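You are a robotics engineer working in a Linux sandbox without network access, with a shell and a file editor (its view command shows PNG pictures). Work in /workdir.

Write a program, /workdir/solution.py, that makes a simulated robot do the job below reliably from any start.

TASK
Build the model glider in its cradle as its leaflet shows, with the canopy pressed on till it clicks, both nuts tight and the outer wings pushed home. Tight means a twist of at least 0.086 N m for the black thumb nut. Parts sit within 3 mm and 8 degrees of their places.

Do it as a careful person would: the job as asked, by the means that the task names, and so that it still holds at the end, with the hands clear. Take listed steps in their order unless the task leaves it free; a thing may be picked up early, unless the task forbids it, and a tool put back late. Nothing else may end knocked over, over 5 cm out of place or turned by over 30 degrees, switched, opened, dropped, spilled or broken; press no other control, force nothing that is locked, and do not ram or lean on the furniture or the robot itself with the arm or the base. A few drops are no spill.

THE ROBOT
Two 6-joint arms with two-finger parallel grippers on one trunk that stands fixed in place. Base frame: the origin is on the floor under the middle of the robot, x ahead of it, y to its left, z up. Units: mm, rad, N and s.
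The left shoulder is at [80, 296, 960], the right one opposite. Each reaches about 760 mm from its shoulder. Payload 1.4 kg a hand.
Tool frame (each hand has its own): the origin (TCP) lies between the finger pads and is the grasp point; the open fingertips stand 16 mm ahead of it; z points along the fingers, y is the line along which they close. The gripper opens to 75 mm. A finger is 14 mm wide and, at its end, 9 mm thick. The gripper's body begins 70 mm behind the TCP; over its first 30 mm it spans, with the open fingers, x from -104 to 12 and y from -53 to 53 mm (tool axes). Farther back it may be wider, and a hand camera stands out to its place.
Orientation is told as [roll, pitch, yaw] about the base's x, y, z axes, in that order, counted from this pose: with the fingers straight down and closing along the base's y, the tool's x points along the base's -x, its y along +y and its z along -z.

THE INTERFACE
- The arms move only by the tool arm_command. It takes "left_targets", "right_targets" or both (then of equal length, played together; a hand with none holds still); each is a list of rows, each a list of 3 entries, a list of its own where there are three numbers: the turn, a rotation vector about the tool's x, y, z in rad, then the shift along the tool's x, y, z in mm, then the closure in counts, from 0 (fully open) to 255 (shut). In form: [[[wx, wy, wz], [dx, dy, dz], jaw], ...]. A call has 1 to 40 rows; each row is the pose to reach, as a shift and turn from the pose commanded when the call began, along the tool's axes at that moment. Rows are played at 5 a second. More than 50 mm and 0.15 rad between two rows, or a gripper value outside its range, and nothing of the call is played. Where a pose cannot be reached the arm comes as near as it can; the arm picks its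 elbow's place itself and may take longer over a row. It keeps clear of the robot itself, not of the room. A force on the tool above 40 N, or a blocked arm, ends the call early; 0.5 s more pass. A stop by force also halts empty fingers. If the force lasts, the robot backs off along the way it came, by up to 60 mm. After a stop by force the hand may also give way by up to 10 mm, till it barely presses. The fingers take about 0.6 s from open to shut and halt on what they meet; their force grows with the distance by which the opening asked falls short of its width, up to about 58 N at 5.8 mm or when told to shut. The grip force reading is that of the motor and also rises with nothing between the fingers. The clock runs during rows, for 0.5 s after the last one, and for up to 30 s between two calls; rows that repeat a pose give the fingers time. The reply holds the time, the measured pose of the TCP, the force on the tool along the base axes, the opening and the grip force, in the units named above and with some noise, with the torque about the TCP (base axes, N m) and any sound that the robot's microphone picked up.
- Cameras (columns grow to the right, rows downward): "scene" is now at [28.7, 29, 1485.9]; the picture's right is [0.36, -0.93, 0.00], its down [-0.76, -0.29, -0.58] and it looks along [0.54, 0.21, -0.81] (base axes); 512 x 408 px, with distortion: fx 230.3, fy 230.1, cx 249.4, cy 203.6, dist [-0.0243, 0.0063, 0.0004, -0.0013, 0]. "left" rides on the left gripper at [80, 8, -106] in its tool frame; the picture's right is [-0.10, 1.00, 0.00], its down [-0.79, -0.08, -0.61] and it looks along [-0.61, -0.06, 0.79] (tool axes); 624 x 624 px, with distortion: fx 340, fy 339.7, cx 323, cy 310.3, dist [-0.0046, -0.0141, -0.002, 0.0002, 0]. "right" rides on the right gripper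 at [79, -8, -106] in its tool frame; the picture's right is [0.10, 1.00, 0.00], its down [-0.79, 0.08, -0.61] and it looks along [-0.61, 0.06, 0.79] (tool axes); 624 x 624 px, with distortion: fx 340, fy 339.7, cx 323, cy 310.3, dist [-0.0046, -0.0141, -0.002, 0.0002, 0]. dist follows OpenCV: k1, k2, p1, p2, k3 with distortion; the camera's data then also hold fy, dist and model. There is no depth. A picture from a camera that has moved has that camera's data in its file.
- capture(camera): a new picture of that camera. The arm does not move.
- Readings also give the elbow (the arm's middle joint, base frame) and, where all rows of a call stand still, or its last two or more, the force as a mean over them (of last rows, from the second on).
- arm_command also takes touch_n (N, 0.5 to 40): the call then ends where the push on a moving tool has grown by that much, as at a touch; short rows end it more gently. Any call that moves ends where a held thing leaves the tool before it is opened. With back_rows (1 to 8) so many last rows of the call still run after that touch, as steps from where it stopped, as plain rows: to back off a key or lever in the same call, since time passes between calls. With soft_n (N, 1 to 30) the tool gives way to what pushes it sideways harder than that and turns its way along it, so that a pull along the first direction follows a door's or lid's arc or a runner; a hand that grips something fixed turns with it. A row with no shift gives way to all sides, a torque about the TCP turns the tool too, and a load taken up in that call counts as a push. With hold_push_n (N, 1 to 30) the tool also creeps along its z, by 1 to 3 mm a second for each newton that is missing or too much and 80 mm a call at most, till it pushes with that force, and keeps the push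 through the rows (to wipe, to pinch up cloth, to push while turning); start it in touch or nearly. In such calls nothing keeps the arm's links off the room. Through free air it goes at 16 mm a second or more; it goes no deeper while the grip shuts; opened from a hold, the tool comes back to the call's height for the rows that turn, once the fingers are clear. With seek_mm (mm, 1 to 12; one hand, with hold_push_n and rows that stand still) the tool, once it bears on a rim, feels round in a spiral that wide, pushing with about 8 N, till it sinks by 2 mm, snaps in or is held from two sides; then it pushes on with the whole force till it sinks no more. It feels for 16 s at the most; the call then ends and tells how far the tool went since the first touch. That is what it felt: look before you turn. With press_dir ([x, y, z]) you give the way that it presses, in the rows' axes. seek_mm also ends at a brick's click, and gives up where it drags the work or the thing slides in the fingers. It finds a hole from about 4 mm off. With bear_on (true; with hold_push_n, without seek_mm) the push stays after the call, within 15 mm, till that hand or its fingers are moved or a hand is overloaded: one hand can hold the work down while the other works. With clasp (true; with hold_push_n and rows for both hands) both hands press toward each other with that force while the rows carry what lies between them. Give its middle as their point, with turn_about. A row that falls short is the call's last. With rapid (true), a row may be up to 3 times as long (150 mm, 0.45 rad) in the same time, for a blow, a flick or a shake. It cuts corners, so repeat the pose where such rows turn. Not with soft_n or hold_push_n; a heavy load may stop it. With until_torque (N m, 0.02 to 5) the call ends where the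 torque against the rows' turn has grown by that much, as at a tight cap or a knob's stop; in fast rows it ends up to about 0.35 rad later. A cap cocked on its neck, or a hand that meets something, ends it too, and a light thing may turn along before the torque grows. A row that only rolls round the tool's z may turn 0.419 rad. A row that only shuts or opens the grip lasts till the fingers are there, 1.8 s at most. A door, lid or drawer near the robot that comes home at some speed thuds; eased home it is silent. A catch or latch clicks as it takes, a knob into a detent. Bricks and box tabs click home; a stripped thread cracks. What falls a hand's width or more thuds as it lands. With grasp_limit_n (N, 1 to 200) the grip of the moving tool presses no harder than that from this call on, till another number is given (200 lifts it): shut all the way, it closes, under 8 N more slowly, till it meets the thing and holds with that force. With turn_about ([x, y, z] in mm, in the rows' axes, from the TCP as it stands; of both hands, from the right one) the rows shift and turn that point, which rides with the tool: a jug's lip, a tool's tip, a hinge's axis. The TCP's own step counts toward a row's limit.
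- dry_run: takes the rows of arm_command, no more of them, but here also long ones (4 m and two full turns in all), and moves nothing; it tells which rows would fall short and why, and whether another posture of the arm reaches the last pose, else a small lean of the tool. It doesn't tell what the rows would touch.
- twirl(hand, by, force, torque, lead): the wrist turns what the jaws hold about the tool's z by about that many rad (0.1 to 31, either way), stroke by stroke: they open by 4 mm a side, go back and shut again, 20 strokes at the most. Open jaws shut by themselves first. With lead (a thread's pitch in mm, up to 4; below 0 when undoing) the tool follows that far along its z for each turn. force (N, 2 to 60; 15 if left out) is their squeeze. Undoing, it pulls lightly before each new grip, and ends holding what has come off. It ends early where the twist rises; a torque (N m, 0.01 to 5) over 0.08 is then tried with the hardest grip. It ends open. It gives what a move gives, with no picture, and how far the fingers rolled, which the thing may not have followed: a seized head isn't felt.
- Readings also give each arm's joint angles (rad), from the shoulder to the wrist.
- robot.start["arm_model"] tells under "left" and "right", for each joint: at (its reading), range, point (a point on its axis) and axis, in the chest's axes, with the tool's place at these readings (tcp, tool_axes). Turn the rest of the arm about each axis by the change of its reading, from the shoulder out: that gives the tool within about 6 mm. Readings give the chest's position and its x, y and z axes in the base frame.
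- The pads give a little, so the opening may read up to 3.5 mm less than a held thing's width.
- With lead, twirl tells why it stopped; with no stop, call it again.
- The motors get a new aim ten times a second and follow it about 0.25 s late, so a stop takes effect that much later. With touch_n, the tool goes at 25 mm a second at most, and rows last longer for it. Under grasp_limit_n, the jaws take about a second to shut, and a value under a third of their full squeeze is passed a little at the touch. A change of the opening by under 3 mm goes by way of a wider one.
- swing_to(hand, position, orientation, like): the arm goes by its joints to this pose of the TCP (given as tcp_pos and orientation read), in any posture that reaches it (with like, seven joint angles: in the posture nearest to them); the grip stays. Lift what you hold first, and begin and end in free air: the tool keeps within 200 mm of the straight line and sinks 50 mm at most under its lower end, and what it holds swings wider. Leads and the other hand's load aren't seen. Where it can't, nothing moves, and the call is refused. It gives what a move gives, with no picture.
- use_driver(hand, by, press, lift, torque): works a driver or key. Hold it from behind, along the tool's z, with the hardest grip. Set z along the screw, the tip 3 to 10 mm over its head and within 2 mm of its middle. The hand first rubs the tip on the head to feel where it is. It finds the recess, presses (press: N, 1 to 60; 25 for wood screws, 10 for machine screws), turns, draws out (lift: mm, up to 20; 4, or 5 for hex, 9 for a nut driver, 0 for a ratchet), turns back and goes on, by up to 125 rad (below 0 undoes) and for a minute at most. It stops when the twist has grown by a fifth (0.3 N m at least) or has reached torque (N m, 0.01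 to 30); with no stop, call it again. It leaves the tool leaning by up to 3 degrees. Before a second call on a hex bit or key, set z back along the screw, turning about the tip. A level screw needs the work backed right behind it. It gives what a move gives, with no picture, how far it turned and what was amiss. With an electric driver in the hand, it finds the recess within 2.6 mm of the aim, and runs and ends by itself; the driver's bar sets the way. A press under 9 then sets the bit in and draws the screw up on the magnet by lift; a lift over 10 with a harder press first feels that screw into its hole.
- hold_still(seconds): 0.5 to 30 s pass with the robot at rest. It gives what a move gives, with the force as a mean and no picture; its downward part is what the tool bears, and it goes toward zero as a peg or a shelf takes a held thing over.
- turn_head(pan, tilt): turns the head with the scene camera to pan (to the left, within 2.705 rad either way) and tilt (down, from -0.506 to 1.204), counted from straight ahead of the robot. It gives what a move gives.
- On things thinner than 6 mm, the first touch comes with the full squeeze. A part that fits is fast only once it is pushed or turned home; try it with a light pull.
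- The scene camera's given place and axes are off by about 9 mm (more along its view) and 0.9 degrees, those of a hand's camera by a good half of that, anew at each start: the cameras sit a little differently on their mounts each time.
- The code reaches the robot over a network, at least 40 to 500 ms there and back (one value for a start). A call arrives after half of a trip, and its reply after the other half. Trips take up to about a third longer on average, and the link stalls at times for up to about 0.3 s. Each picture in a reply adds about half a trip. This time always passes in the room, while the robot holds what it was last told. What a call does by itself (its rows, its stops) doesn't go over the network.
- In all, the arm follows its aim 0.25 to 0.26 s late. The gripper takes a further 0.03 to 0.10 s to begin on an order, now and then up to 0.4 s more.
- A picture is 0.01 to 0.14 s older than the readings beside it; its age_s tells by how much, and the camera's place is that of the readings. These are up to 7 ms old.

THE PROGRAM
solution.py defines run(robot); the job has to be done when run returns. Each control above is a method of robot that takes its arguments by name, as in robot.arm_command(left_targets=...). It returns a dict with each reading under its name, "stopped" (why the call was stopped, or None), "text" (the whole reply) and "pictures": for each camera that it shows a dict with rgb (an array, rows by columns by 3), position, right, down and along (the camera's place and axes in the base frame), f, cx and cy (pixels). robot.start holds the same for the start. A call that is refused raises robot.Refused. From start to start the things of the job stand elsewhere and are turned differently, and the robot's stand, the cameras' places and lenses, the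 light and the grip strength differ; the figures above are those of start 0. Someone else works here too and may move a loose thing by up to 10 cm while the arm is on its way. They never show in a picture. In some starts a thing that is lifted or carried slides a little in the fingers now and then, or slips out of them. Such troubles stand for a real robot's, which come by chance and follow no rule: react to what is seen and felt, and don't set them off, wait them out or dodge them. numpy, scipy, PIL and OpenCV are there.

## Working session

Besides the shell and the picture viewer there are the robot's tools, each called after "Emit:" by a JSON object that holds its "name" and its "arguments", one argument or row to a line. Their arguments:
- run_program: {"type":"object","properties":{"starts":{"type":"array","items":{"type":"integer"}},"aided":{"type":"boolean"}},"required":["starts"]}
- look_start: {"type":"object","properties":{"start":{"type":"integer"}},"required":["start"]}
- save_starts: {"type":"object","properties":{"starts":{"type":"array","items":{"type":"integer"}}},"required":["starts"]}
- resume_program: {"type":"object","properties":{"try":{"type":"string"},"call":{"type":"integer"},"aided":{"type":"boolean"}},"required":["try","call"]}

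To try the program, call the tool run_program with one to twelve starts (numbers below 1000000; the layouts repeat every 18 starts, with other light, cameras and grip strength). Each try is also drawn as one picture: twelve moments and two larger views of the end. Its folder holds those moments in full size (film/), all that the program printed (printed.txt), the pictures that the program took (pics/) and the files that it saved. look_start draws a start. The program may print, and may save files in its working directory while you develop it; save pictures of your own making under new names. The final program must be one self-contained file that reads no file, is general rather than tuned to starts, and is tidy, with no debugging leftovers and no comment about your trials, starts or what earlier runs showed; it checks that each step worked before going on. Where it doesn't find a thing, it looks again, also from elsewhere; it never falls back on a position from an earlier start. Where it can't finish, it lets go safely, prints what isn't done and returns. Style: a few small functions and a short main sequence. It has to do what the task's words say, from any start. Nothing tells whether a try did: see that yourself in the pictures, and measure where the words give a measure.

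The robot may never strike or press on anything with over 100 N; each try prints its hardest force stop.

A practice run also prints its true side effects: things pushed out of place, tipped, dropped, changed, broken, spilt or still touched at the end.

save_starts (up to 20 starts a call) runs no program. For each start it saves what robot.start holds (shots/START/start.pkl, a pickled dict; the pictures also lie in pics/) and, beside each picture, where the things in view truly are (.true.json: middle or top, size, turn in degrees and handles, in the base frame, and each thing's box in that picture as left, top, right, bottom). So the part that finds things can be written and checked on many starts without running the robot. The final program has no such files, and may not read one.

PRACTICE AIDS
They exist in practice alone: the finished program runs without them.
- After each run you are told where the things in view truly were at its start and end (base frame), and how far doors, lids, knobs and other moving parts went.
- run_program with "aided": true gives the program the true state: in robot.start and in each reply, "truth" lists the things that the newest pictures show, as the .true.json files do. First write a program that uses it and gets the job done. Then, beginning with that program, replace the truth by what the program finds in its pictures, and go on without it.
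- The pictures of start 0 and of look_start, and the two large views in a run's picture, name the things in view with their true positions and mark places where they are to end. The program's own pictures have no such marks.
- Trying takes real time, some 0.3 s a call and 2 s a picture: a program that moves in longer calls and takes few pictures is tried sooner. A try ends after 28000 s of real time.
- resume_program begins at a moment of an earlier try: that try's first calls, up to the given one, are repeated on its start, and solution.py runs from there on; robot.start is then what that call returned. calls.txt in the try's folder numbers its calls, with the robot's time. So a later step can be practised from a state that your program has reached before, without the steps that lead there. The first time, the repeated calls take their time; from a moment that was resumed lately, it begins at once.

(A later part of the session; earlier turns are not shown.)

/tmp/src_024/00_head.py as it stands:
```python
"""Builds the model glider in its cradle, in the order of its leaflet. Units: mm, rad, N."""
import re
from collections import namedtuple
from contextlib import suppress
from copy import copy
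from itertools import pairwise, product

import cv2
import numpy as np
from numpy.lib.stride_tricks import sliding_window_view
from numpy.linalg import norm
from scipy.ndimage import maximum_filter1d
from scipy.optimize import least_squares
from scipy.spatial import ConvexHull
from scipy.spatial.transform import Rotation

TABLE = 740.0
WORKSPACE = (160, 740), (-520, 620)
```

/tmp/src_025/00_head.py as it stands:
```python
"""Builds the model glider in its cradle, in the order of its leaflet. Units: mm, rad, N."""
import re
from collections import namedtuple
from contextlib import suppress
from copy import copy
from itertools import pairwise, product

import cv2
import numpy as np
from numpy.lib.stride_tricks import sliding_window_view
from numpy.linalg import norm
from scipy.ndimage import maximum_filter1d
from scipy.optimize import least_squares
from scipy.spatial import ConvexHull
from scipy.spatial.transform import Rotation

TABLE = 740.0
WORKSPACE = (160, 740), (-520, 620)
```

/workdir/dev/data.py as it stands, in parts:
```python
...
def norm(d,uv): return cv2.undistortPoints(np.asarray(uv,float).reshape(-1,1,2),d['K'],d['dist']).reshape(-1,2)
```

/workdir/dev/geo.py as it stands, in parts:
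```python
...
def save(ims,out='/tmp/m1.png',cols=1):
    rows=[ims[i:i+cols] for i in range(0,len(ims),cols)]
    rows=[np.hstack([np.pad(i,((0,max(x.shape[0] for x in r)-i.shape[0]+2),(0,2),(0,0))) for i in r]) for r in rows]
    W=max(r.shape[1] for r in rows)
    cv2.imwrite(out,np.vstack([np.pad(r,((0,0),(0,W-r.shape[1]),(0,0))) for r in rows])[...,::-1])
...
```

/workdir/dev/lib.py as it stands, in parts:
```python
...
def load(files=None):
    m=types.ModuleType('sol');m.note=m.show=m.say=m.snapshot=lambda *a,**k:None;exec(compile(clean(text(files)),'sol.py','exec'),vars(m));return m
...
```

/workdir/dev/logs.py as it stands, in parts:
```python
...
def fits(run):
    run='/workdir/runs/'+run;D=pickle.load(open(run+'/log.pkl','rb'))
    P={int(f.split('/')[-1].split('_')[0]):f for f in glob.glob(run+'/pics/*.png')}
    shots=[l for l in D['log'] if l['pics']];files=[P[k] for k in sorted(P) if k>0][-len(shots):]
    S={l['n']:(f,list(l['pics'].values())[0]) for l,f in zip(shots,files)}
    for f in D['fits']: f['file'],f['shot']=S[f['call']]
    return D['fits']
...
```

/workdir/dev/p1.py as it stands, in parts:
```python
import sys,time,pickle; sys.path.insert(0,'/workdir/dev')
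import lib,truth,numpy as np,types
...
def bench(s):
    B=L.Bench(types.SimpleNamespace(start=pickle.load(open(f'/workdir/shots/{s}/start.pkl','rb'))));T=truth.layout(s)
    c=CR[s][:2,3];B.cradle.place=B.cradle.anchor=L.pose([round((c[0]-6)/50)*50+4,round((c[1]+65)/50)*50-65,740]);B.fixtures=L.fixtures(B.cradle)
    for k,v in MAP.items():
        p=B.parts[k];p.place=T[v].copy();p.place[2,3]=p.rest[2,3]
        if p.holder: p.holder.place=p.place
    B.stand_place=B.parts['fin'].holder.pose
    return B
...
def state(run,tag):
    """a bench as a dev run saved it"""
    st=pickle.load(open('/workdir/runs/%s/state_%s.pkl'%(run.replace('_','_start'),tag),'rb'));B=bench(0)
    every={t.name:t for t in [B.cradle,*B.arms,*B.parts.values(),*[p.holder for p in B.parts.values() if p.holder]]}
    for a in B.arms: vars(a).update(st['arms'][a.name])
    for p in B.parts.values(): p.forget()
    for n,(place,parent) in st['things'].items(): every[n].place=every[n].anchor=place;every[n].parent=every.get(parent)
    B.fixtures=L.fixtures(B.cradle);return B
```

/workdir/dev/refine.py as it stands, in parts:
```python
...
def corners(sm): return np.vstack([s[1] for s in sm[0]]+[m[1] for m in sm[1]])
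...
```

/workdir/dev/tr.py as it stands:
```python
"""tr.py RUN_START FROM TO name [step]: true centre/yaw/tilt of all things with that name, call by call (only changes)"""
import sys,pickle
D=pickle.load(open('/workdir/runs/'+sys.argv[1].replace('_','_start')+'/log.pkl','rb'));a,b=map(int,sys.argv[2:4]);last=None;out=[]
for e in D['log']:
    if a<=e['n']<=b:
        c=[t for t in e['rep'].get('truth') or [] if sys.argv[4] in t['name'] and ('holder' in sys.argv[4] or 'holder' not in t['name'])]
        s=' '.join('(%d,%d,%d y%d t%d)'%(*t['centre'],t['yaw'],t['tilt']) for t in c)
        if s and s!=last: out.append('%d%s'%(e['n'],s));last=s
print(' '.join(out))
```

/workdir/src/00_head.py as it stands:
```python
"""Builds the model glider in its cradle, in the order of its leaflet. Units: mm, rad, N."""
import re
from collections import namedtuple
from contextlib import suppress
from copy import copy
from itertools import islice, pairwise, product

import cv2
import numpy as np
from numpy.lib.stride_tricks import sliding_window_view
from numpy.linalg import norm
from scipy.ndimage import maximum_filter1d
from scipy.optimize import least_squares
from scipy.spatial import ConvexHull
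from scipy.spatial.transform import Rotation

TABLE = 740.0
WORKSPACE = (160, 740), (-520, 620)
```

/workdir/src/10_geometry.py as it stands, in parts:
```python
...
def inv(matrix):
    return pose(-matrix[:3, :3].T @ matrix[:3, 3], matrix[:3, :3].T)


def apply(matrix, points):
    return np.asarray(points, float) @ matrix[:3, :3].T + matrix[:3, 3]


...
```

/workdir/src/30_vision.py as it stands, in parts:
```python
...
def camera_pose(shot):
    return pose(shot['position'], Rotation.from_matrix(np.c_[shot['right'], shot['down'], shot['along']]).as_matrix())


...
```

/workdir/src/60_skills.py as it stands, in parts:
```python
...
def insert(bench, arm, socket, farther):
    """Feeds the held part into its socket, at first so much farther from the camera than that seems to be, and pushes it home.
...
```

View /tmp/m1.png

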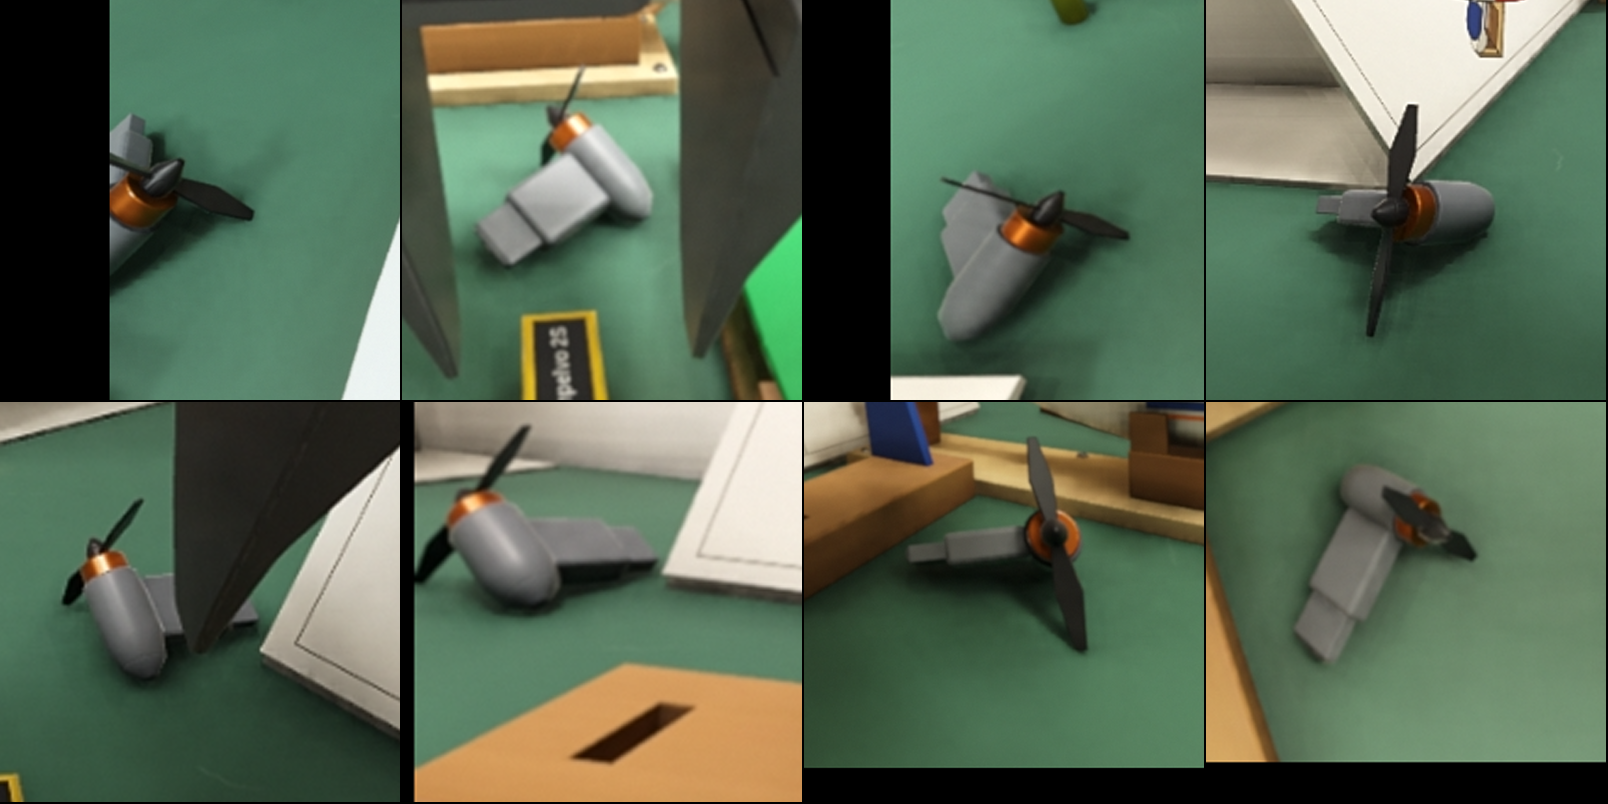

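```bash
cd /workdir; awk '$1>=263 && $1<=380' runs/030_start148/notes.txt | grep -v "FIT cradle\|FIT fuselage\|stir\|lift\|outlook" | sed 's/ lag .*w/ w/; s/ !!//' | cut -c1-110 | head -50; python3 dev/tr.py 030_148 255 440 "weight" | cut -c1-500; python3 dev/tr.py 030_148 255 440 "fin holder" | cut -c1-500
```

```text
263   >> arm_command stopped in row 8 (left hand): the held thing left the tool; the commanded pose is now the
263 TROUBLE weight the left arm was stopped: stopped in row 8 (left hand): the held thing left the tool; the c
264 open l z909.0  w11.2
268 FIT weight q0.00 at [346.9 29.1 785.5] [0.0 0.0 0.0] moved [0.0 0.0 0.0] [0.0 0.0 0.0]
268 SEATED? weight 0.00 [-0.0 0.0 -0.0 0.0 0.0 0.0]
270 FIT weight q0.66 at [345.9 27.9 779.2] [-0.5 -1.0 -0.1] moved [-0.6 0.5 -6.9] [-0.8 -1.0 -0.0]
270 SEATED? weight 0.66 [-0.4 0.3 -6.9 -0.8 -1.0 -0.0]
272 FIT weight q0.69 at [346.3 28.5 779.9] [-1.0 -0.4 0.0] moved [-0.2 0.7 -6.7] [-1.3 -0.2 -0.0]
272 SEATED? weight 0.69 [-0.1 0.4 -6.7 -1.3 -0.2 -0.0]
274 FIT weight q0.61 at [346.7 28.4 780.3] [-0.7 -1.2 -0.0] moved [-0.7 0.4 -6.4] [-0.6 -1.1 -0.0]
274 SEATED? weight 0.61 [-0.5 0.2 -6.4 -0.6 -1.0 -0.0]
274 FIT weight q0.65 at [343.5 29.7 787.7] [-1.2 -0.5 0.0] moved [-3.8 1.7 1.0] [-1.1 -0.4 0.1]
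274 PLAN weight left 4.9 [-4 0 34 0 -20 0] 
276 FIT weight q0.65 at [339.8 29.4 787.0] [-0.9 0.2 -0.1] moved [-3.6 -0.3 -0.6] [0.4 0.8 -0.2]
278 poise l z836.5 err [2.1 2.3 -2.1] rot [0.4 0.2 0.2] w44.0
279 poise l z836.3 err [0.5 0.9 -2.3] rot [0.3 0.1 0.1] w44.0
280 FIT weight q0.61 at [338.1 28.0 785.7] [-0.6 -0.3 -0.1] moved [-1.7 -1.4 -2.0] [0.6 0.2 -0.0]
282 poise l z817.4 err [2.2 1.7 -1.9] rot [0.2 0.1 0.0] w40.3
283 poise l z817.9 err [0.7 0.6 -1.4] rot [0.3 0.2 -0.1] w40.3
284 poise l z818.1 err [-0.7 0.5 -1.1] rot [0.4 0.3 0.0] w40.3
285 poise l z819.4 err [-0.5 1.0 0.1] rot [-0.3 -0.3 0.0] w40.3
286 shut 14.0 l z819.2 err [-0.4 0.7 -0.0] rot [-0.3 -0.3 0.0] w0.0
286 TROUBLE weight the fingers missed the weight
287 open l z819.1  w11.2
291 FIT weight q0.36 at [346.4 27.6 792.1] [0.3 -0.2 -0.1] moved [0.1 -0.4 4.9] [0.4 -0.2 -0.0]
291 SEATED? weight 0.00 [-0.0 0.0 -0.0 0.0 0.0 0.0]
293 FIT weight q0.61 at [347.0 29.3 779.5] [-0.6 -0.9 0.1] moved [-0.4 0.6 -6.8] [-0.9 -0.8 -0.0]
293 SEATED? weight 0.61 [-0.3 0.4 -6.8 -0.9 -0.8 0.0]
295 FIT weight q0.68 at [346.7 28.8 779.6] [-1.3 -0.5 0.1] moved [-0.3 0.7 -6.7] [-1.3 -0.3 -0.0]
295 SEATED? weight 0.68 [-0.2 0.4 -6.7 -1.3 -0.3 -0.0]
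297 FIT weight q0.60 at [346.7 28.6 780.1] [-0.8 -1.2 -0.0] moved [-0.7 0.4 -6.5] [-0.6 -1.1 0.0]
297 SEATED? weight 0.60 [-0.5 0.3 -6.5 -0.6 -1.0 0.0]
297 FIT weight q0.66 at [343.6 30.3 787.5] [-0.4 -0.7 0.1] moved [-3.7 2.0 1.0] [-0.2 -0.5 0.1]
297 PLAN weight left 5.3 [-2 0 33 0 -10 0] 
299 FIT weight q0.67 at [341.1 29.2 787.1] [-0.3 0.2 0.0] moved [-2.3 -1.1 -0.3] [0.1 0.8 -0.1]
301 poise l z836.3 err [2.2 2.1 -2.2] rot [0.6 -0.0 0.2] w44.0
302 poise l z835.1 err [0.4 1.6 -3.4] rot [0.5 0.2 0.1] w44.0
303 FIT weight q0.65 at [339.6 28.0 786.1] [0.0 -0.2 -0.0] moved [-1.6 -1.2 -1.4] [0.4 0.5 -0.0]
305 poise l z817.0 err [2.1 2.0 -2.4] rot [0.2 0.0 0.0] w40.1
306 poise l z817.4 err [0.4 1.4 -2.0] rot [0.4 0.3 -0.0] w40.1
307 poise l z817.6 err [0.8 0.6 -1.8] rot [0.1 -0.1 0.0] w40.1
308 poise l z819.0 err [-0.3 0.6 -0.3] rot [0.2 0.0 0.0] w40.1
309 shut 14.0 l z819.0 err [-0.4 0.6 -0.3] rot [0.2 0.0 0.0] w0.1
309 TROUBLE weight the fingers missed the weight
310 open l z818.9  w11.1
314 FIT weight q0.24 at [345.8 27.6 783.9] [-0.1 -0.0 -0.2] moved [-0.1 0.1 -2.7] [-0.1 -0.0 -0.0]
314 SEATED? weight 0.00 [-0.0 0.0 -0.0 0.0 0.0 0.0]
316 FIT weight q0.65 at [345.8 27.6 779.4] [-0.7 -1.1 -0.2] moved [-0.5 0.5 -6.8] [-0.9 -1.0 -0.0]
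316 SEATED? weight 0.65 [-0.4 0.3 -6.8 -0.9 -1.0 -0.0]
318 FIT weight q0.65 at [347.1 29.0 780.0] [-1.2 -0.4 0.2] moved [-0.3 0.7 -6.8] [-1.3 -0.4 -0.0]
255(564,231,752 y-52 t0) 259(564,233,752 y-52 t0) 260(558,233,752 y-52 t1) 261(563,232,781 y-52 t0) 263(620,219,752 y-57 t180)
255(562,132,750 y-81 t0)
```

```bash
cd /workdir; sed -n 1,145p src/30_vision.py | head -75; sed -n 173,225p src/30_vision.py; cat dev/harness.py
```

```text
# ---------------------------------------------------------------- vision

class Picture:
    """A picture with its camera's pose, its colours balanced on the green mat."""

    def __init__(self, shot, camera):
        self.camera, self.maps = camera, {}
        self.matrix = np.array([[shot['f'], 0, shot['cx']], [0, shot['fy'], shot['cy']], [0, 0, 1]])
        self.dist = np.array(shot['dist'], float)
        self.rgb = shot['rgb'].astype('f4')
        hue, saturation, value = cv2.split(cv2.cvtColor(self.rgb, cv2.COLOR_RGB2HSV))
        mat = (abs(hue - 145) < 30) & (abs(saturation - 0.37) < 0.17) & (value > 40)
        gain = COLOURS['mat'][0] / np.median(self.rgb[mat], axis=0) if mat.mean() > 0.02 else np.ones(3)
        self.tint, self.light = tint_and_light(cv2.GaussianBlur(self.rgb, (0, 0), 0.6) * gain.astype('f4'))
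        self.free = np.pad(np.ones(np.array(mat.shape) - 12, 'u1'), 6)

    @property
    def eye(self):
        return self.camera[:3, 3]

    def cover(self, things):
        """Leaves out the part of the picture that these things take up."""
        for thing in things:
            for _, corners in thing.shape.solids[:1 if thing.name in ('left', 'right') else None]:
                outline = cv2.convexHull(self.project(apply(thing.pose, corners)).clip(-3000, 3000).round().astype('i4'))
                cv2.fillConvexPoly(self.free, outline, 0)
                cv2.polylines(self.free, [outline], True, 0, 6)

    def project(self, points):
        local = (points - self.eye) @ self.camera[:3, :3]
        x, y = (local[..., k] / np.maximum(local[..., 2], 1e-3) for k in (0, 1))
        k1, k2, p1, p2, _ = self.dist
        r2 = np.minimum(x * x + y * y, 2.5)
        radial = 1 + k1 * r2 + k2 * r2 * r2
        u, v = x * radial + 2 * p1 * x * y + p2 * (r2 + 2 * x * x), y * radial + p1 * (r2 + 2 * y * y) + 2 * p2 * x * y
        return np.stack([u, v], -1) * np.diag(self.matrix)[:2] + self.matrix[:2, 2]

    def is_free(self, pixels):
        at = np.clip(pixels.round(), 0, np.array(self.free.shape[::-1]) - 1).astype(int)
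        return self.free[at[..., 1], at[..., 0]] > 0

    def shows(self, points, blockers=(), grow=0.4):
        shown = self.is_free(self.project(points))
        for thing in blockers:
            into = inv(thing.pose)
            shown[shown] = ~thing.shape.hides(apply(into, points[shown]), apply(into, self.eye), grow)
        return shown

    def likeness(self, colour):
        """For each pixel, from 0 to 1, how well it suits the colour."""
        if colour not in self.maps:
            rgb, tolerance, darkest, lightest = COLOURS[colour]
            off_tint = norm(self.tint - tint_and_light(np.array(rgb, 'f4'))[0], axis=-1) / tolerance
            off_light = (self.light - np.clip(self.light, np.log(darkest + 10), np.log(lightest + 10))) / 0.15
            self.maps[colour] = np.exp(-0.5 * (off_tint ** 2 + off_light ** 2)).astype('f4')
        return self.maps[colour]

    def suits(self, colours, pixels):
        """The likeness at rows of pixels, each row for its own colour."""
        result = np.zeros(pixels.shape[:2], 'f4')
        for colour in set(colours):
            result[colours == colour] = pick(self.likeness(colour), pixels[colours == colour])
        return result


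def camera_pose(shot):
    return pose(shot['position'], Rotation.from_matrix(np.c_[shot['right'], shot['down'], shot['along']]).as_matrix())


def tint_and_light(rgb):
    return (rgb + 12) / (rgb + 12).sum(-1, keepdims=True), np.log(rgb.max(-1) + 10)


def pick(image, pixels, kind=cv2.INTER_LINEAR):
    return cv2.remap(image, pixels.astype('f4'), None, kind, borderMode=cv2.BORDER_REPLICATE)
def colour_scores(picture, shape, poses):
    """For each pose, how well the faces' colours show within the outline and not just outside of it."""
    skin = np.flatnonzero((shape.skin_colour != '') & (shape.distance(shape.skin) > -0.2))[:110]
    edge = np.random.default_rng(0).choice(np.flatnonzero((shape.normal1 != shape.normal2).any(1) & (shape.colour != '')), 260)
    turns, shifts = poses[:, :3, :3], poses[:, None, :3, 3]
    view = unit(np.einsum('nji,nj->ni', turns, picture.eye - poses[:, :3, 3]) - shape.middle)
    margin = 2 + 2 * norm(picture.eye - poses[0, :3, 3]) / picture.matrix[0, 0]
    facing = np.maximum(shape.skin_normal[skin] @ view.T, 0)
    on_rim = (shape.normal1[edge] @ view.T) * (shape.normal2[edge] @ view.T) < 0
    inside, outside = (picture.project(points @ turns.transpose(0, 2, 1) + shifts).transpose(1, 0, 2)
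                       for points in (shape.skin[skin], shape.points[edge] + margin * unit(shape.outward[edge])))
    within = np.where(picture.is_free(inside), picture.suits(shape.skin_colour[skin], inside), 0.3)
    beyond = np.where(picture.is_free(outside), picture.suits(shape.colour[edge], outside), 0.3)
    return (within * facing).sum(0) / (facing.sum(0) + 1e-6) * (1 - (beyond * on_rim).sum(0) / (on_rim.sum(0) + 1e-6))


def level_poses(places, rest):
    """The resting pose, turned about the vertical and shifted, for rows of (x, y, heading)."""
    poses = np.tile(np.eye(4), (len(places), 1, 1))
    poses[:, :3, :3], poses[:, :2, 3] = Rotation.from_euler('z', places[:, 2:]).as_matrix(), places[:, :2]
    return poses @ rest


def guesses(picture, shape, rest, blockers, count=3):
    """The likeliest few poses of a shape that rests so somewhere on the table, judged by colours."""
    random, middle = np.random.default_rng(0), apply(rest, shape.middle)
    rest, pitch = pose(-middle * (1, 1, 0)) @ rest, np.clip(shape.radius / 5, 3, 12)
    upward = (shape.skin_normal @ rest[2, :3] > 0.5) & (shape.distance(shape.skin) > -0.2)
    colour = max(COLOURS, key=list(shape.skin_colour[upward]).count)
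    height = apply(rest, shape.skin[upward & (shape.skin_colour == colour)])[:, 2].mean()
    grid = np.array(list(product(np.arange(*WORKSPACE[0], pitch), np.arange(*WORKSPACE[1], pitch), [height])))
    grid = grid[picture.shows(grid)]
    size = int(np.clip(shape.radius * picture.matrix[0, 0] / (picture.eye[2] - TABLE) / 2, 1, 15))
    near_mat = cv2.dilate(picture.likeness('mat'), np.ones((4 * size + 9,) * 2))
    promise = cv2.blur(picture.likeness(colour), (size, size)) * near_mat
    promise = promise[tuple(picture.project(grid).round().astype(int).T[::-1])] * picture.shows(grid, blockers, 3.0)
    seeds = grid[np.argsort(-promise)[:min(500, (promise > 0.15).sum())], :2]
    if not len(seeds):
        return []
    places = np.c_[seeds[random.integers(len(seeds), size=3000)], random.uniform(-np.pi, np.pi, 3000)]
    scale = np.array([pitch, pitch, 0.25])
    for shrink in (1, 0.6, 0.35, 0.2, 0):
        scores = colour_scores(picture, shape, level_poses(places, rest))
        order = np.argsort(-scores)
        cells = np.floor(places[order] / (scale * (3, 3, 2) * max(shrink, 0.6)))
        best = order[np.sort(np.unique(cells, axis=0, return_index=True)[1])][:60]
        places = np.repeat(places[best], 12, 0)
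        places[np.arange(len(places)) % 12 > 0] += random.normal(size=(11 * len(best), 3)) * scale * shrink
    found = []
    for where, score in zip(level_poses(places[::12], rest), scores[best]):
        if score > 0.2 and all(norm(apply(where, shape.corners) - apply(other, shape.corners), axis=1).max() > shape.radius for other in found):
            found.append(where)
    return found[:count]
# ---- development harness (appended by dev/build.py)
import pickle, traceback, time, base64
LOG, TEXT, PICS, CALLS = [], [], [], [0]; cv2.setNumThreads(1)
def fmt(v, n=1): return '[' + ' '.join('%.*f' % (n, x) for x in v) + ']'
def say(*a, loud=False):
    s = '%d ' % CALLS[0] + ' '.join(map(str, a)); TEXT.append(s)
    if loud: TEXT[-1] += ' !!'
    if 'END' in s or 'Traceback' in s: print(s)
def note(tag, arm, goal=None):
    s = ''
    if goal is not None:
        s = 'err %s rot %s' % (fmt(arm.pose[:3, 3] - goal[:3, 3]), fmt(np.degrees(Rotation.from_matrix(arm.pose[:3, :3] @ goal[:3, :3].T).as_rotvec())))
    say(tag, arm.name[0], 'z%.1f' % arm.pose[2, 3], s, 'lag', fmt((forward(arm.aim) - forward(arm.joints))[:3, 3]), 'F', fmt(arm.force, 0), 'T', fmt(arm.torque, 2), 'dj', fmt((arm.aim - arm.joints) * 1000, 0), 'w%.1f' % arm.width)
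def show(bench, thing, pictures, before, support):
    p = pictures[-1]; now = thing.pose; c = thing.shape.middle
    say('FIT', thing.name, 'q%.2f' % support, 'at', fmt(now[:3, 3]), fmt(np.degrees(Rotation.from_matrix(now[:3, :3]).as_rotvec())), 'moved', fmt(apply(now, c) - apply(before, c)), fmt(np.degrees(Rotation.from_matrix(now[:3, :3] @ before[:3, :3].T).as_rotvec())))
    scene = [t for t in bench.things if t.name != thing.name] + [thing]
    uv = [trace(p, t, scene)[1] for t in scene if t.rides_on(thing)]
    PICS.append(dict(call=p.shot['call'], at=CALLS[0], name=thing.name, uv=np.vstack(uv).astype('f4'), q=support, camera=p.camera, pose=now, before=before, joints=getattr(p, 'joints', None), free=np.packbits(p.free), scene={t.name: t.pose for t in scene}))
class Recorder:
    def __init__(s, robot): s.r, s.start, s.Refused = robot, robot.start, robot.Refused
    def __getattr__(s, name):
        def call(**kw):
            rep = getattr(s.r, name)(**kw); CALLS[0] += 1
            for p in rep.get('pictures', {}).values(): p['call'] = CALLS[0]
            LOG.append(dict(n=CALLS[0], name=name, kw=kw, rep={k: v for k, v in rep.items() if k not in ('pictures', 'arm_model')}, pics={c: {k: v for k, v in p.items() if k != 'rgb'} for c, p in rep.get('pictures', {}).items()}))
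            odd = [l for l in rep['text'].split('\n') if not re.match(r'time|left_|right_|chest|head pan|taken|(left|right) joints allow|truth', l)]
            if odd or rep.get('stopped'): say('  >>', name, rep.get('stopped'), '|', ' '.join(odd)[:400])
            return rep
        return call
def snapshot(bench, tag):
    things = {t.name: (t.place, t.parent.name if t.parent else None) for t in bench.things}
    arms = {a.name: {k: v for k, v in vars(a).items() if isinstance(v, (np.ndarray, int, float)) or k == 'sightings'} for a in bench.arms}
    pickle.dump(dict(things=things, arms=arms, call=CALLS[0]), open('state_%s.pkl' % tag.replace(' ', '_'), 'wb')); say('STATE', tag, 't=%.0f cpu=%.0f' % (time.time() - T0, time.process_time())); flush()
def restore(robot, state):
    start = robot.start
    robot.start = dict(BLANK); bench = Bench(robot); robot.start = start
    every = {t.name: t for t in [bench.cradle, *bench.arms, *bench.parts.values(), *[p.holder for p in bench.parts.values() if p.holder]]}
    for a in bench.arms:
        vars(a).update(state['arms'][a.name])
        for side, finger in a.fingers.items(): finger.place = pose((0, side * a.width / 2, 0))
    for n, (place, parent) in state['things'].items():
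        every[n].place, every[n].parent = place, every.get(parent)
        if parent in ('left', 'right'): every[parent].load = every[n]
    bench.fixtures = fixtures(bench.cradle); CALLS[0] = state['call']
    return bench
BLANK = {h + k: v for h in ('left', 'right') for k, v in (('_orientation', [0, 0, 0]), ('_tcp_pos', [350, 0, 980]), ('_width', 75), ('_ft_torque', [0, 0, 0]), ('_wrist_force', [0, 0, 0]))}
BLANK['text'] = ''
BLANK['pictures'] = {h: dict(position=[0, 0, 0], right=[1, 0, 0], down=[0, 1, 0], along=[0, 0, 1]) for h in ('left', 'right')}
main = run
def run(robot):
    global T0
    T0 = time.time(); robot = Recorder(robot)
    for p in robot.start.get('pictures', {}).values(): p['call'] = 0
    try:
        experiment(restore(robot, pickle.loads(base64.b64decode(STATE))) if STATE else Bench(robot)) if experiment else main(robot)
    except Exception:
        say(traceback.format_exc()[-900:], loud=True)
    finally:
        say('END t=%.0f cpu=%.0f' % (time.time() - T0, time.process_time()), loud=True); flush(); pickle.dump(dict(log=LOG, fits=PICS, start={k: {c: {a: b for a, b in p.items() if a != 'rgb'} for c, p in v.items()} if k == 'pictures' else v for k, v in robot.start.items()}), open('log.pkl', 'wb'))
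def flush(): open('notes.txt', 'w').write('\n'.join(TEXT) + '\n')
```

```bash
cd /workdir; cat > dev/near.py <<'EOF'
"""near.py size n RUN:FROM-TO:name ...: the closest pictures of a thing, cropped about its true place"""
import sys; sys.path.insert(0,'/workdir/dev')
import p1,cv2,numpy as np,pickle,glob
from geo import save
L=p1.L;ims=[];mm,n=int(sys.argv[1]),int(sys.argv[2])
def shots(run):
    D=pickle.load(open('/workdir/runs/'+run+'/log.pkl','rb'))
    P={int(f.split('/')[-1].split('_')[0]):f for f in glob.glob('/workdir/runs/'+run+'/pics/*.png')}
    S=[l for l in D['log'] if l['pics']];return zip(S,[P[k] for k in sorted(P) if k>0][-len(S):])
for spec in sys.argv[3:]:
    run,at,name=spec.split(':');a,b=map(int,at.split('-'));out=[]
    for l,f in shots(run.replace('_','_start')):
        t=[t for t in l['rep'].get('truth') or [] if name in t['name'] and 'holder' not in t['name']]
        if not t or not a<=l['n']<=b: continue
        T=L.camera_pose(list(l['pics'].values())[0]);v=L.apply(L.inv(T),np.array(t[0]['centre'],float));u=v[:2]/v[2]*340+312
        if v[2]>0 and (abs(u-312)<250).all(): out.append((np.linalg.norm(v)+300*(u[1]<200),f,u,v[2],l['n']))
    for d,f,u,z,c in sorted(out,key=lambda o:o[0])[:2*n:2]:
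        im=cv2.imread(f)[...,::-1];s=400/(mm*340/z);M=np.array([[-s,0,200+s*u[0]],[0,-s,200+s*u[1]]]);im=cv2.warpAffine(im,M,(400,400),flags=cv2.INTER_CUBIC)
        cv2.putText(im,'%s %d'%(run,c),(3,14),0,.5,(255,255,0));ims.append(im)
save(ims[:12],'/tmp/m1.png',min(4,len(ims)))
EOF
python3 dev/near.py 400 2 030_149:150-230:fuselage 030_144:335-440:tailplane; python3 dev/tr.py 030_149 140 230 "fuselage holder"
```

```text
140(497,-228,756 y-96 t0) 147(496,-230,756 y-96 t0)
```

View /tmp/m1.png

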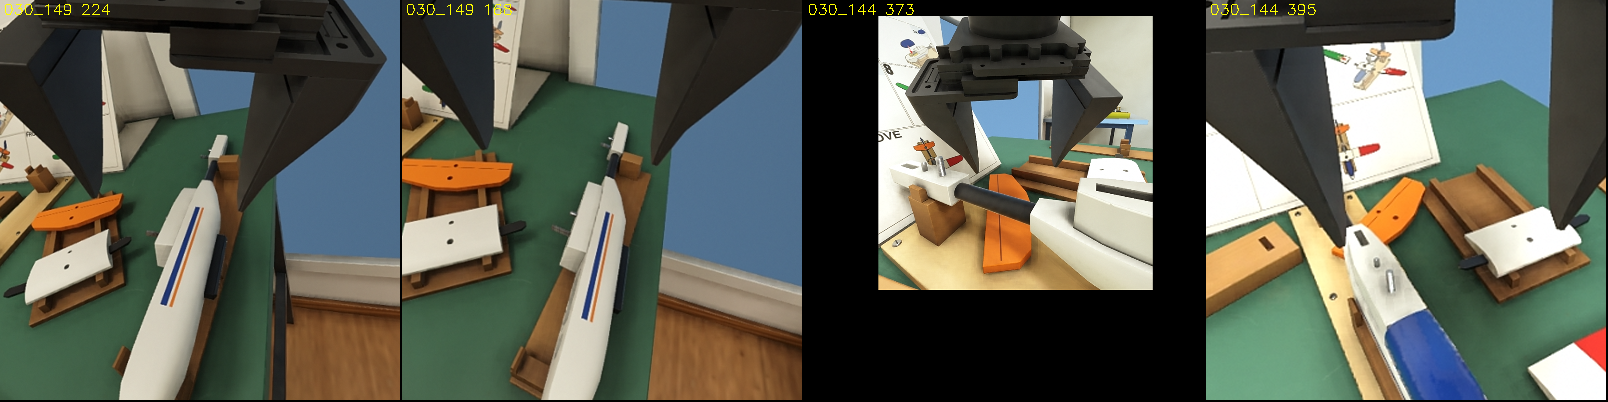

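```bash
cd /workdir; sed -n 1,58p src/10_geometry.py; cat src/00_head.py | tail -12; cat dev/p1.py; cat > /tmp/a1.py <<'EOF'
import sys; sys.path.insert(0,'/workdir/dev')
import p1,numpy as np
from scipy.spatial import ConvexHull
L=p1.L;B=p1.bench(0)
for n in ('pod','fuselage','fin','canopy'):
    S=B.parts[n].shape;c=S.skin.mean(0);H=ConvexHull(S.corners);P=H.equations
    d=np.random.default_rng(0).normal(size=(400,3));d/=np.linalg.norm(d,axis=1)[:,None]
    for _ in range(600):
        v=S.corners[np.argmax(d@(S.corners-c).T,1)]-c;g=v-d*(v*d).sum(1)[:,None];d=d-0.01*g/np.maximum(np.linalg.norm(g,axis=1),1e-6)[:,None];d/=np.linalg.norm(d,axis=1)[:,None]
    k=np.argmax(d@P[:,:3].T,1);out=[]
    for i in sorted(set(k),key=lambda i:-(k==i).sum()):
        if all(P[i,:3]@o<0.985 for o in out):
            out.append(P[i,:3]);print(n,c.round(),P[i,:3].round(2),'t%.0f'%np.degrees(np.arccos(-P[i,2])),'h%.1f'%-(P[i,:3]@c+P[i,3]),(d@P[i,:3]>0.985).mean())
EOF
python3 /tmp/a1.py
```

```text
# ---------------------------------------------------------------- geometry

def rx(a):
    return np.array([[1, 0, 0], [0, np.cos(a), -np.sin(a)], [0, np.sin(a), np.cos(a)]])


def ry(a):
    return np.array([[np.cos(a), 0, np.sin(a)], [0, 1, 0], [-np.sin(a), 0, np.cos(a)]])


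def rz(a):
    return np.array([[np.cos(a), -np.sin(a), 0], [np.sin(a), np.cos(a), 0], [0, 0, 1]])


def pose(position=(0, 0, 0), turn=np.eye(3)):
    matrix = np.eye(4)
    matrix[:3, :3], matrix[:3, 3] = turn, position
    return matrix


def inv(matrix):
    return pose(-matrix[:3, :3].T @ matrix[:3, 3], matrix[:3, :3].T)


def apply(matrix, points):
    return np.asarray(points, float) @ matrix[:3, :3].T + matrix[:3, 3]


def from_step(step):
    """The pose that a shift and a rotation vector stand for."""
    return pose(step[:3], Rotation.from_rotvec(step[3:6]).as_matrix())


def to_step(matrix):
    return np.r_[matrix[:3, 3], Rotation.from_matrix(matrix[:3, :3]).as_rotvec()]


def heading(matrix):
    return np.arctan2(matrix[1, 0] - matrix[0, 1], matrix[0, 0] + matrix[1, 1])


def raised(matrix, height):
    return pose((0, 0, height)) @ matrix


def unit(vectors):
    return vectors / (norm(vectors, axis=-1, keepdims=True) + 1e-9)


def spread(shift, turn):
    """Standard deviations of a pose, from mm and degrees."""
    return np.r_[np.ones(3) * shift, np.ones(3) * np.radians(turn)]


class Shape:
    """Convex solids (colour, corners) and flat marks (colour, outline, normal), sampled along their edges and faces.
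    A solid without a colour is known only roughly: it hides and hinders, but its edges are not looked for."""


import cv2
import numpy as np
from numpy.lib.stride_tricks import sliding_window_view
from numpy.linalg import norm
from scipy.ndimage import maximum_filter1d
from scipy.optimize import least_squares
from scipy.spatial import ConvexHull
from scipy.spatial.transform import Rotation

TABLE = 740.0
WORKSPACE = (160, 740), (-520, 620)
import sys,time,pickle; sys.path.insert(0,'/workdir/dev')
import lib,truth,numpy as np,types
L=lib.load(99);CR=pickle.load(open('/workdir/dev/cr.pkl','rb'))
MAP={'fuselage':'fuselage','battery':'battery','weight':'weight','canopy':'canopy','tailplane':'tailplane','wing centre':'centre','wing nut':'nut','tail nut':'nut2','fin':'fin','pod':'pod','green wing':'green','red wing':'red'}
def bench(s):
    B=L.Bench(types.SimpleNamespace(start=pickle.load(open(f'/workdir/shots/{s}/start.pkl','rb'))));T=truth.layout(s)
    c=CR[s][:2,3];B.cradle.place=B.cradle.anchor=L.pose([round((c[0]-6)/50)*50+4,round((c[1]+65)/50)*50-65,740]);B.fixtures=L.fixtures(B.cradle)
    for k,v in MAP.items():
        p=B.parts[k];p.place=T[v].copy();p.place[2,3]=p.rest[2,3]
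        if p.holder: p.holder.place=p.place
    B.stand_place=B.parts['fin'].holder.pose
    return B
def desc(P,part):
    if not P: return 'NONE'
    T=P.goal@P.grip.tool;G=P.grip.tool;lean=np.arcsin(abs(G[2,1]))
    return '%s%.1f t%.0f'%(P.arm.name[0],P.cost,np.degrees(np.arcsin(-G[2,0]/np.cos(lean))))+(' @%.0f l%.0f'%(L.apply(G,[0,0,11])[1],np.degrees(lean))+' y%.0f'%np.degrees(L.heading(P.goal)) if part.name in('tailplane','wing centre') else '')
if __name__=='__main__':
  for s in eval(sys.argv[1]):
    B=bench(s);o=[];t0=time.time()
    for k,p in B.parts.items():
        P=L.plan_stopover(B,p,False)
        if P: o.append('*%s>(%d,%d,%d) %s'%(k[:6],*P.goal[:2,3],np.degrees(L.heading(P.goal)),desc(P,p)));p.place=P.goal
    t1=time.time()
    for k,p in B.parts.items():
        P=L.best_plan(B.arms,p,p.pose,p.goal@p.seatings,p.entry,B.obstacles(p))
        if not P or P.cost>3.2 or k in('tailplane','wing centre'): o.append(k[:6]+':'+desc(P,p))
        if k=='tailplane' and P and P.goal[2,3]>p.goal[2,3]+1:
            p.put(P.goal,p.body);a,t=L.plan_twist(B,p);o[-1]+=' tw%s t%.0f y%.0f'%(a.name[0],np.degrees(np.arcsin(-t[2,0])),np.degrees(L.heading(t[:3,:3]@L.DOWN)))
        p.put(p.goal,p.body)
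    print(s,'%.0f+%.0fs'%(t1-t0,time.time()-t1),' | '.join(o),flush=True)
def state(run,tag):
    """a bench as a dev run saved it"""
    st=pickle.load(open('/workdir/runs/%s/state_%s.pkl'%(run.replace('_','_start'),tag),'rb'));B=bench(0)
    every={t.name:t for t in [B.cradle,*B.arms,*B.parts.values(),*[p.holder for p in B.parts.values() if p.holder]]}
    for a in B.arms: vars(a).update(st['arms'][a.name])
    for p in B.parts.values(): p.forget()
    for n,(place,parent) in st['things'].items(): every[n].place=every[n].anchor=place;every[n].parent=every.get(parent)
    B.fixtures=L.fixtures(B.cradle);return B
pod [ 4. -0. 35.] [-0.5  -0.85 -0.15] t81 h14.7 0.32
pod [ 4. -0. 35.] [-0.52  0.84 -0.15] t81 h15.1 0.29
pod [ 4. -0. 35.] [ 0.   -0.23  0.97] t167 h22.4 0.0925
pod [ 4. -0. 35.] [ 0.9   0.22 -0.38] t68 h17.7 0.0925
pod [ 4. -0. 35.] [0.   0.23 0.97] t167 h22.4 0.0825
pod [ 4. -0. 35.] [ 0.91 -0.18 -0.38] t67 h17.8 0.06
pod [ 4. -0. 35.] [-0.21 -0.44  0.87] t151 h23.5 0.015
pod [ 4. -0. 35.] [-0.96 -0.   -0.28] t74 h22.2 0.0125
pod [ 4. -0. 35.] [-0. -0. -1.] t0 h35.1 0.0125
pod [ 4. -0. 35.] [ 0.92  0.   -0.4 ] t67 h17.9 0.035
pod [ 4. -0. 35.] [-0.2   0.44  0.87] t151 h23.5 0.0075
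pod [ 4. -0. 35.] [-0.52 -0.85  0.13] t98 h18.8 0.0025
pod [ 4. -0. 35.] [-0.7  -0.7  -0.18] t80 h17.5 0.0025
fuselage [30.  0. 24.] [ 0.  1. -0.] t90 h17.7 0.47
fuselage [30.  0. 24.] [-0. -1.  0.] t90 h17.9 0.4675
fuselage [30.  0. 24.] [ 0.13  0.   -0.99] t7 h31.5 0.045
fuselage [30.  0. 24.] [ 0.12 -0.03  0.99] t173 h38.1 0.005
fuselage [30.  0. 24.] [-0.    0.97  0.25] t104 h18.6 0.005
fuselage [30.  0. 24.] [0.07 0.78 0.62] t129 h25.6 0.005
fuselage [30.  0. 24.] [0.11 0.4  0.91] t156 h35.7 0.005
fuselage [30.  0. 24.] [0.21 0.21 0.96] t163 h50.8 0.0025
fin [10. -0. 20.] [ 0.  1. -0.] t90 h3.1 0.4175
fin [10. -0. 20.] [ 0. -1.  0.] t90 h2.9 0.42
fin [10. -0. 20.] [-0.95  0.    0.31] t108 h15.0 0.0725
fin [10. -0. 20.] [ 1.    0.   -0.08] t86 h17.2 0.0375
fin [10. -0. 20.] [ 0.56 -0.   -0.83] t34 h25.3 0.025
canopy [4. 1. 7.] [ 0.  0. -1.] t0 h7.4 0.3425
canopy [4. 1. 7.] [ 0.01 -0.06  1.  ] t176 h13.8 0.36
canopy [4. 1. 7.] [0.   1.   0.04] t92 h16.3 0.085
canopy [4. 1. 7.] [0.01 0.97 0.24] t104 h16.2 0.0425
canopy [4. 1. 7.] [ 0.01 -0.87  0.49] t120 h17.5 0.0425
canopy [4. 1. 7.] [ 0.01 -0.97  0.24] t104 h17.6 0.045
canopy [4. 1. 7.] [ 0.   -1.    0.04] t92 h17.8 0.0475
canopy [4. 1. 7.] [0.01 0.87 0.49] t120 h16.2 0.02
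canopy [4. 1. 7.] [1. 0. 0.] t90 h41.7 0.015
```

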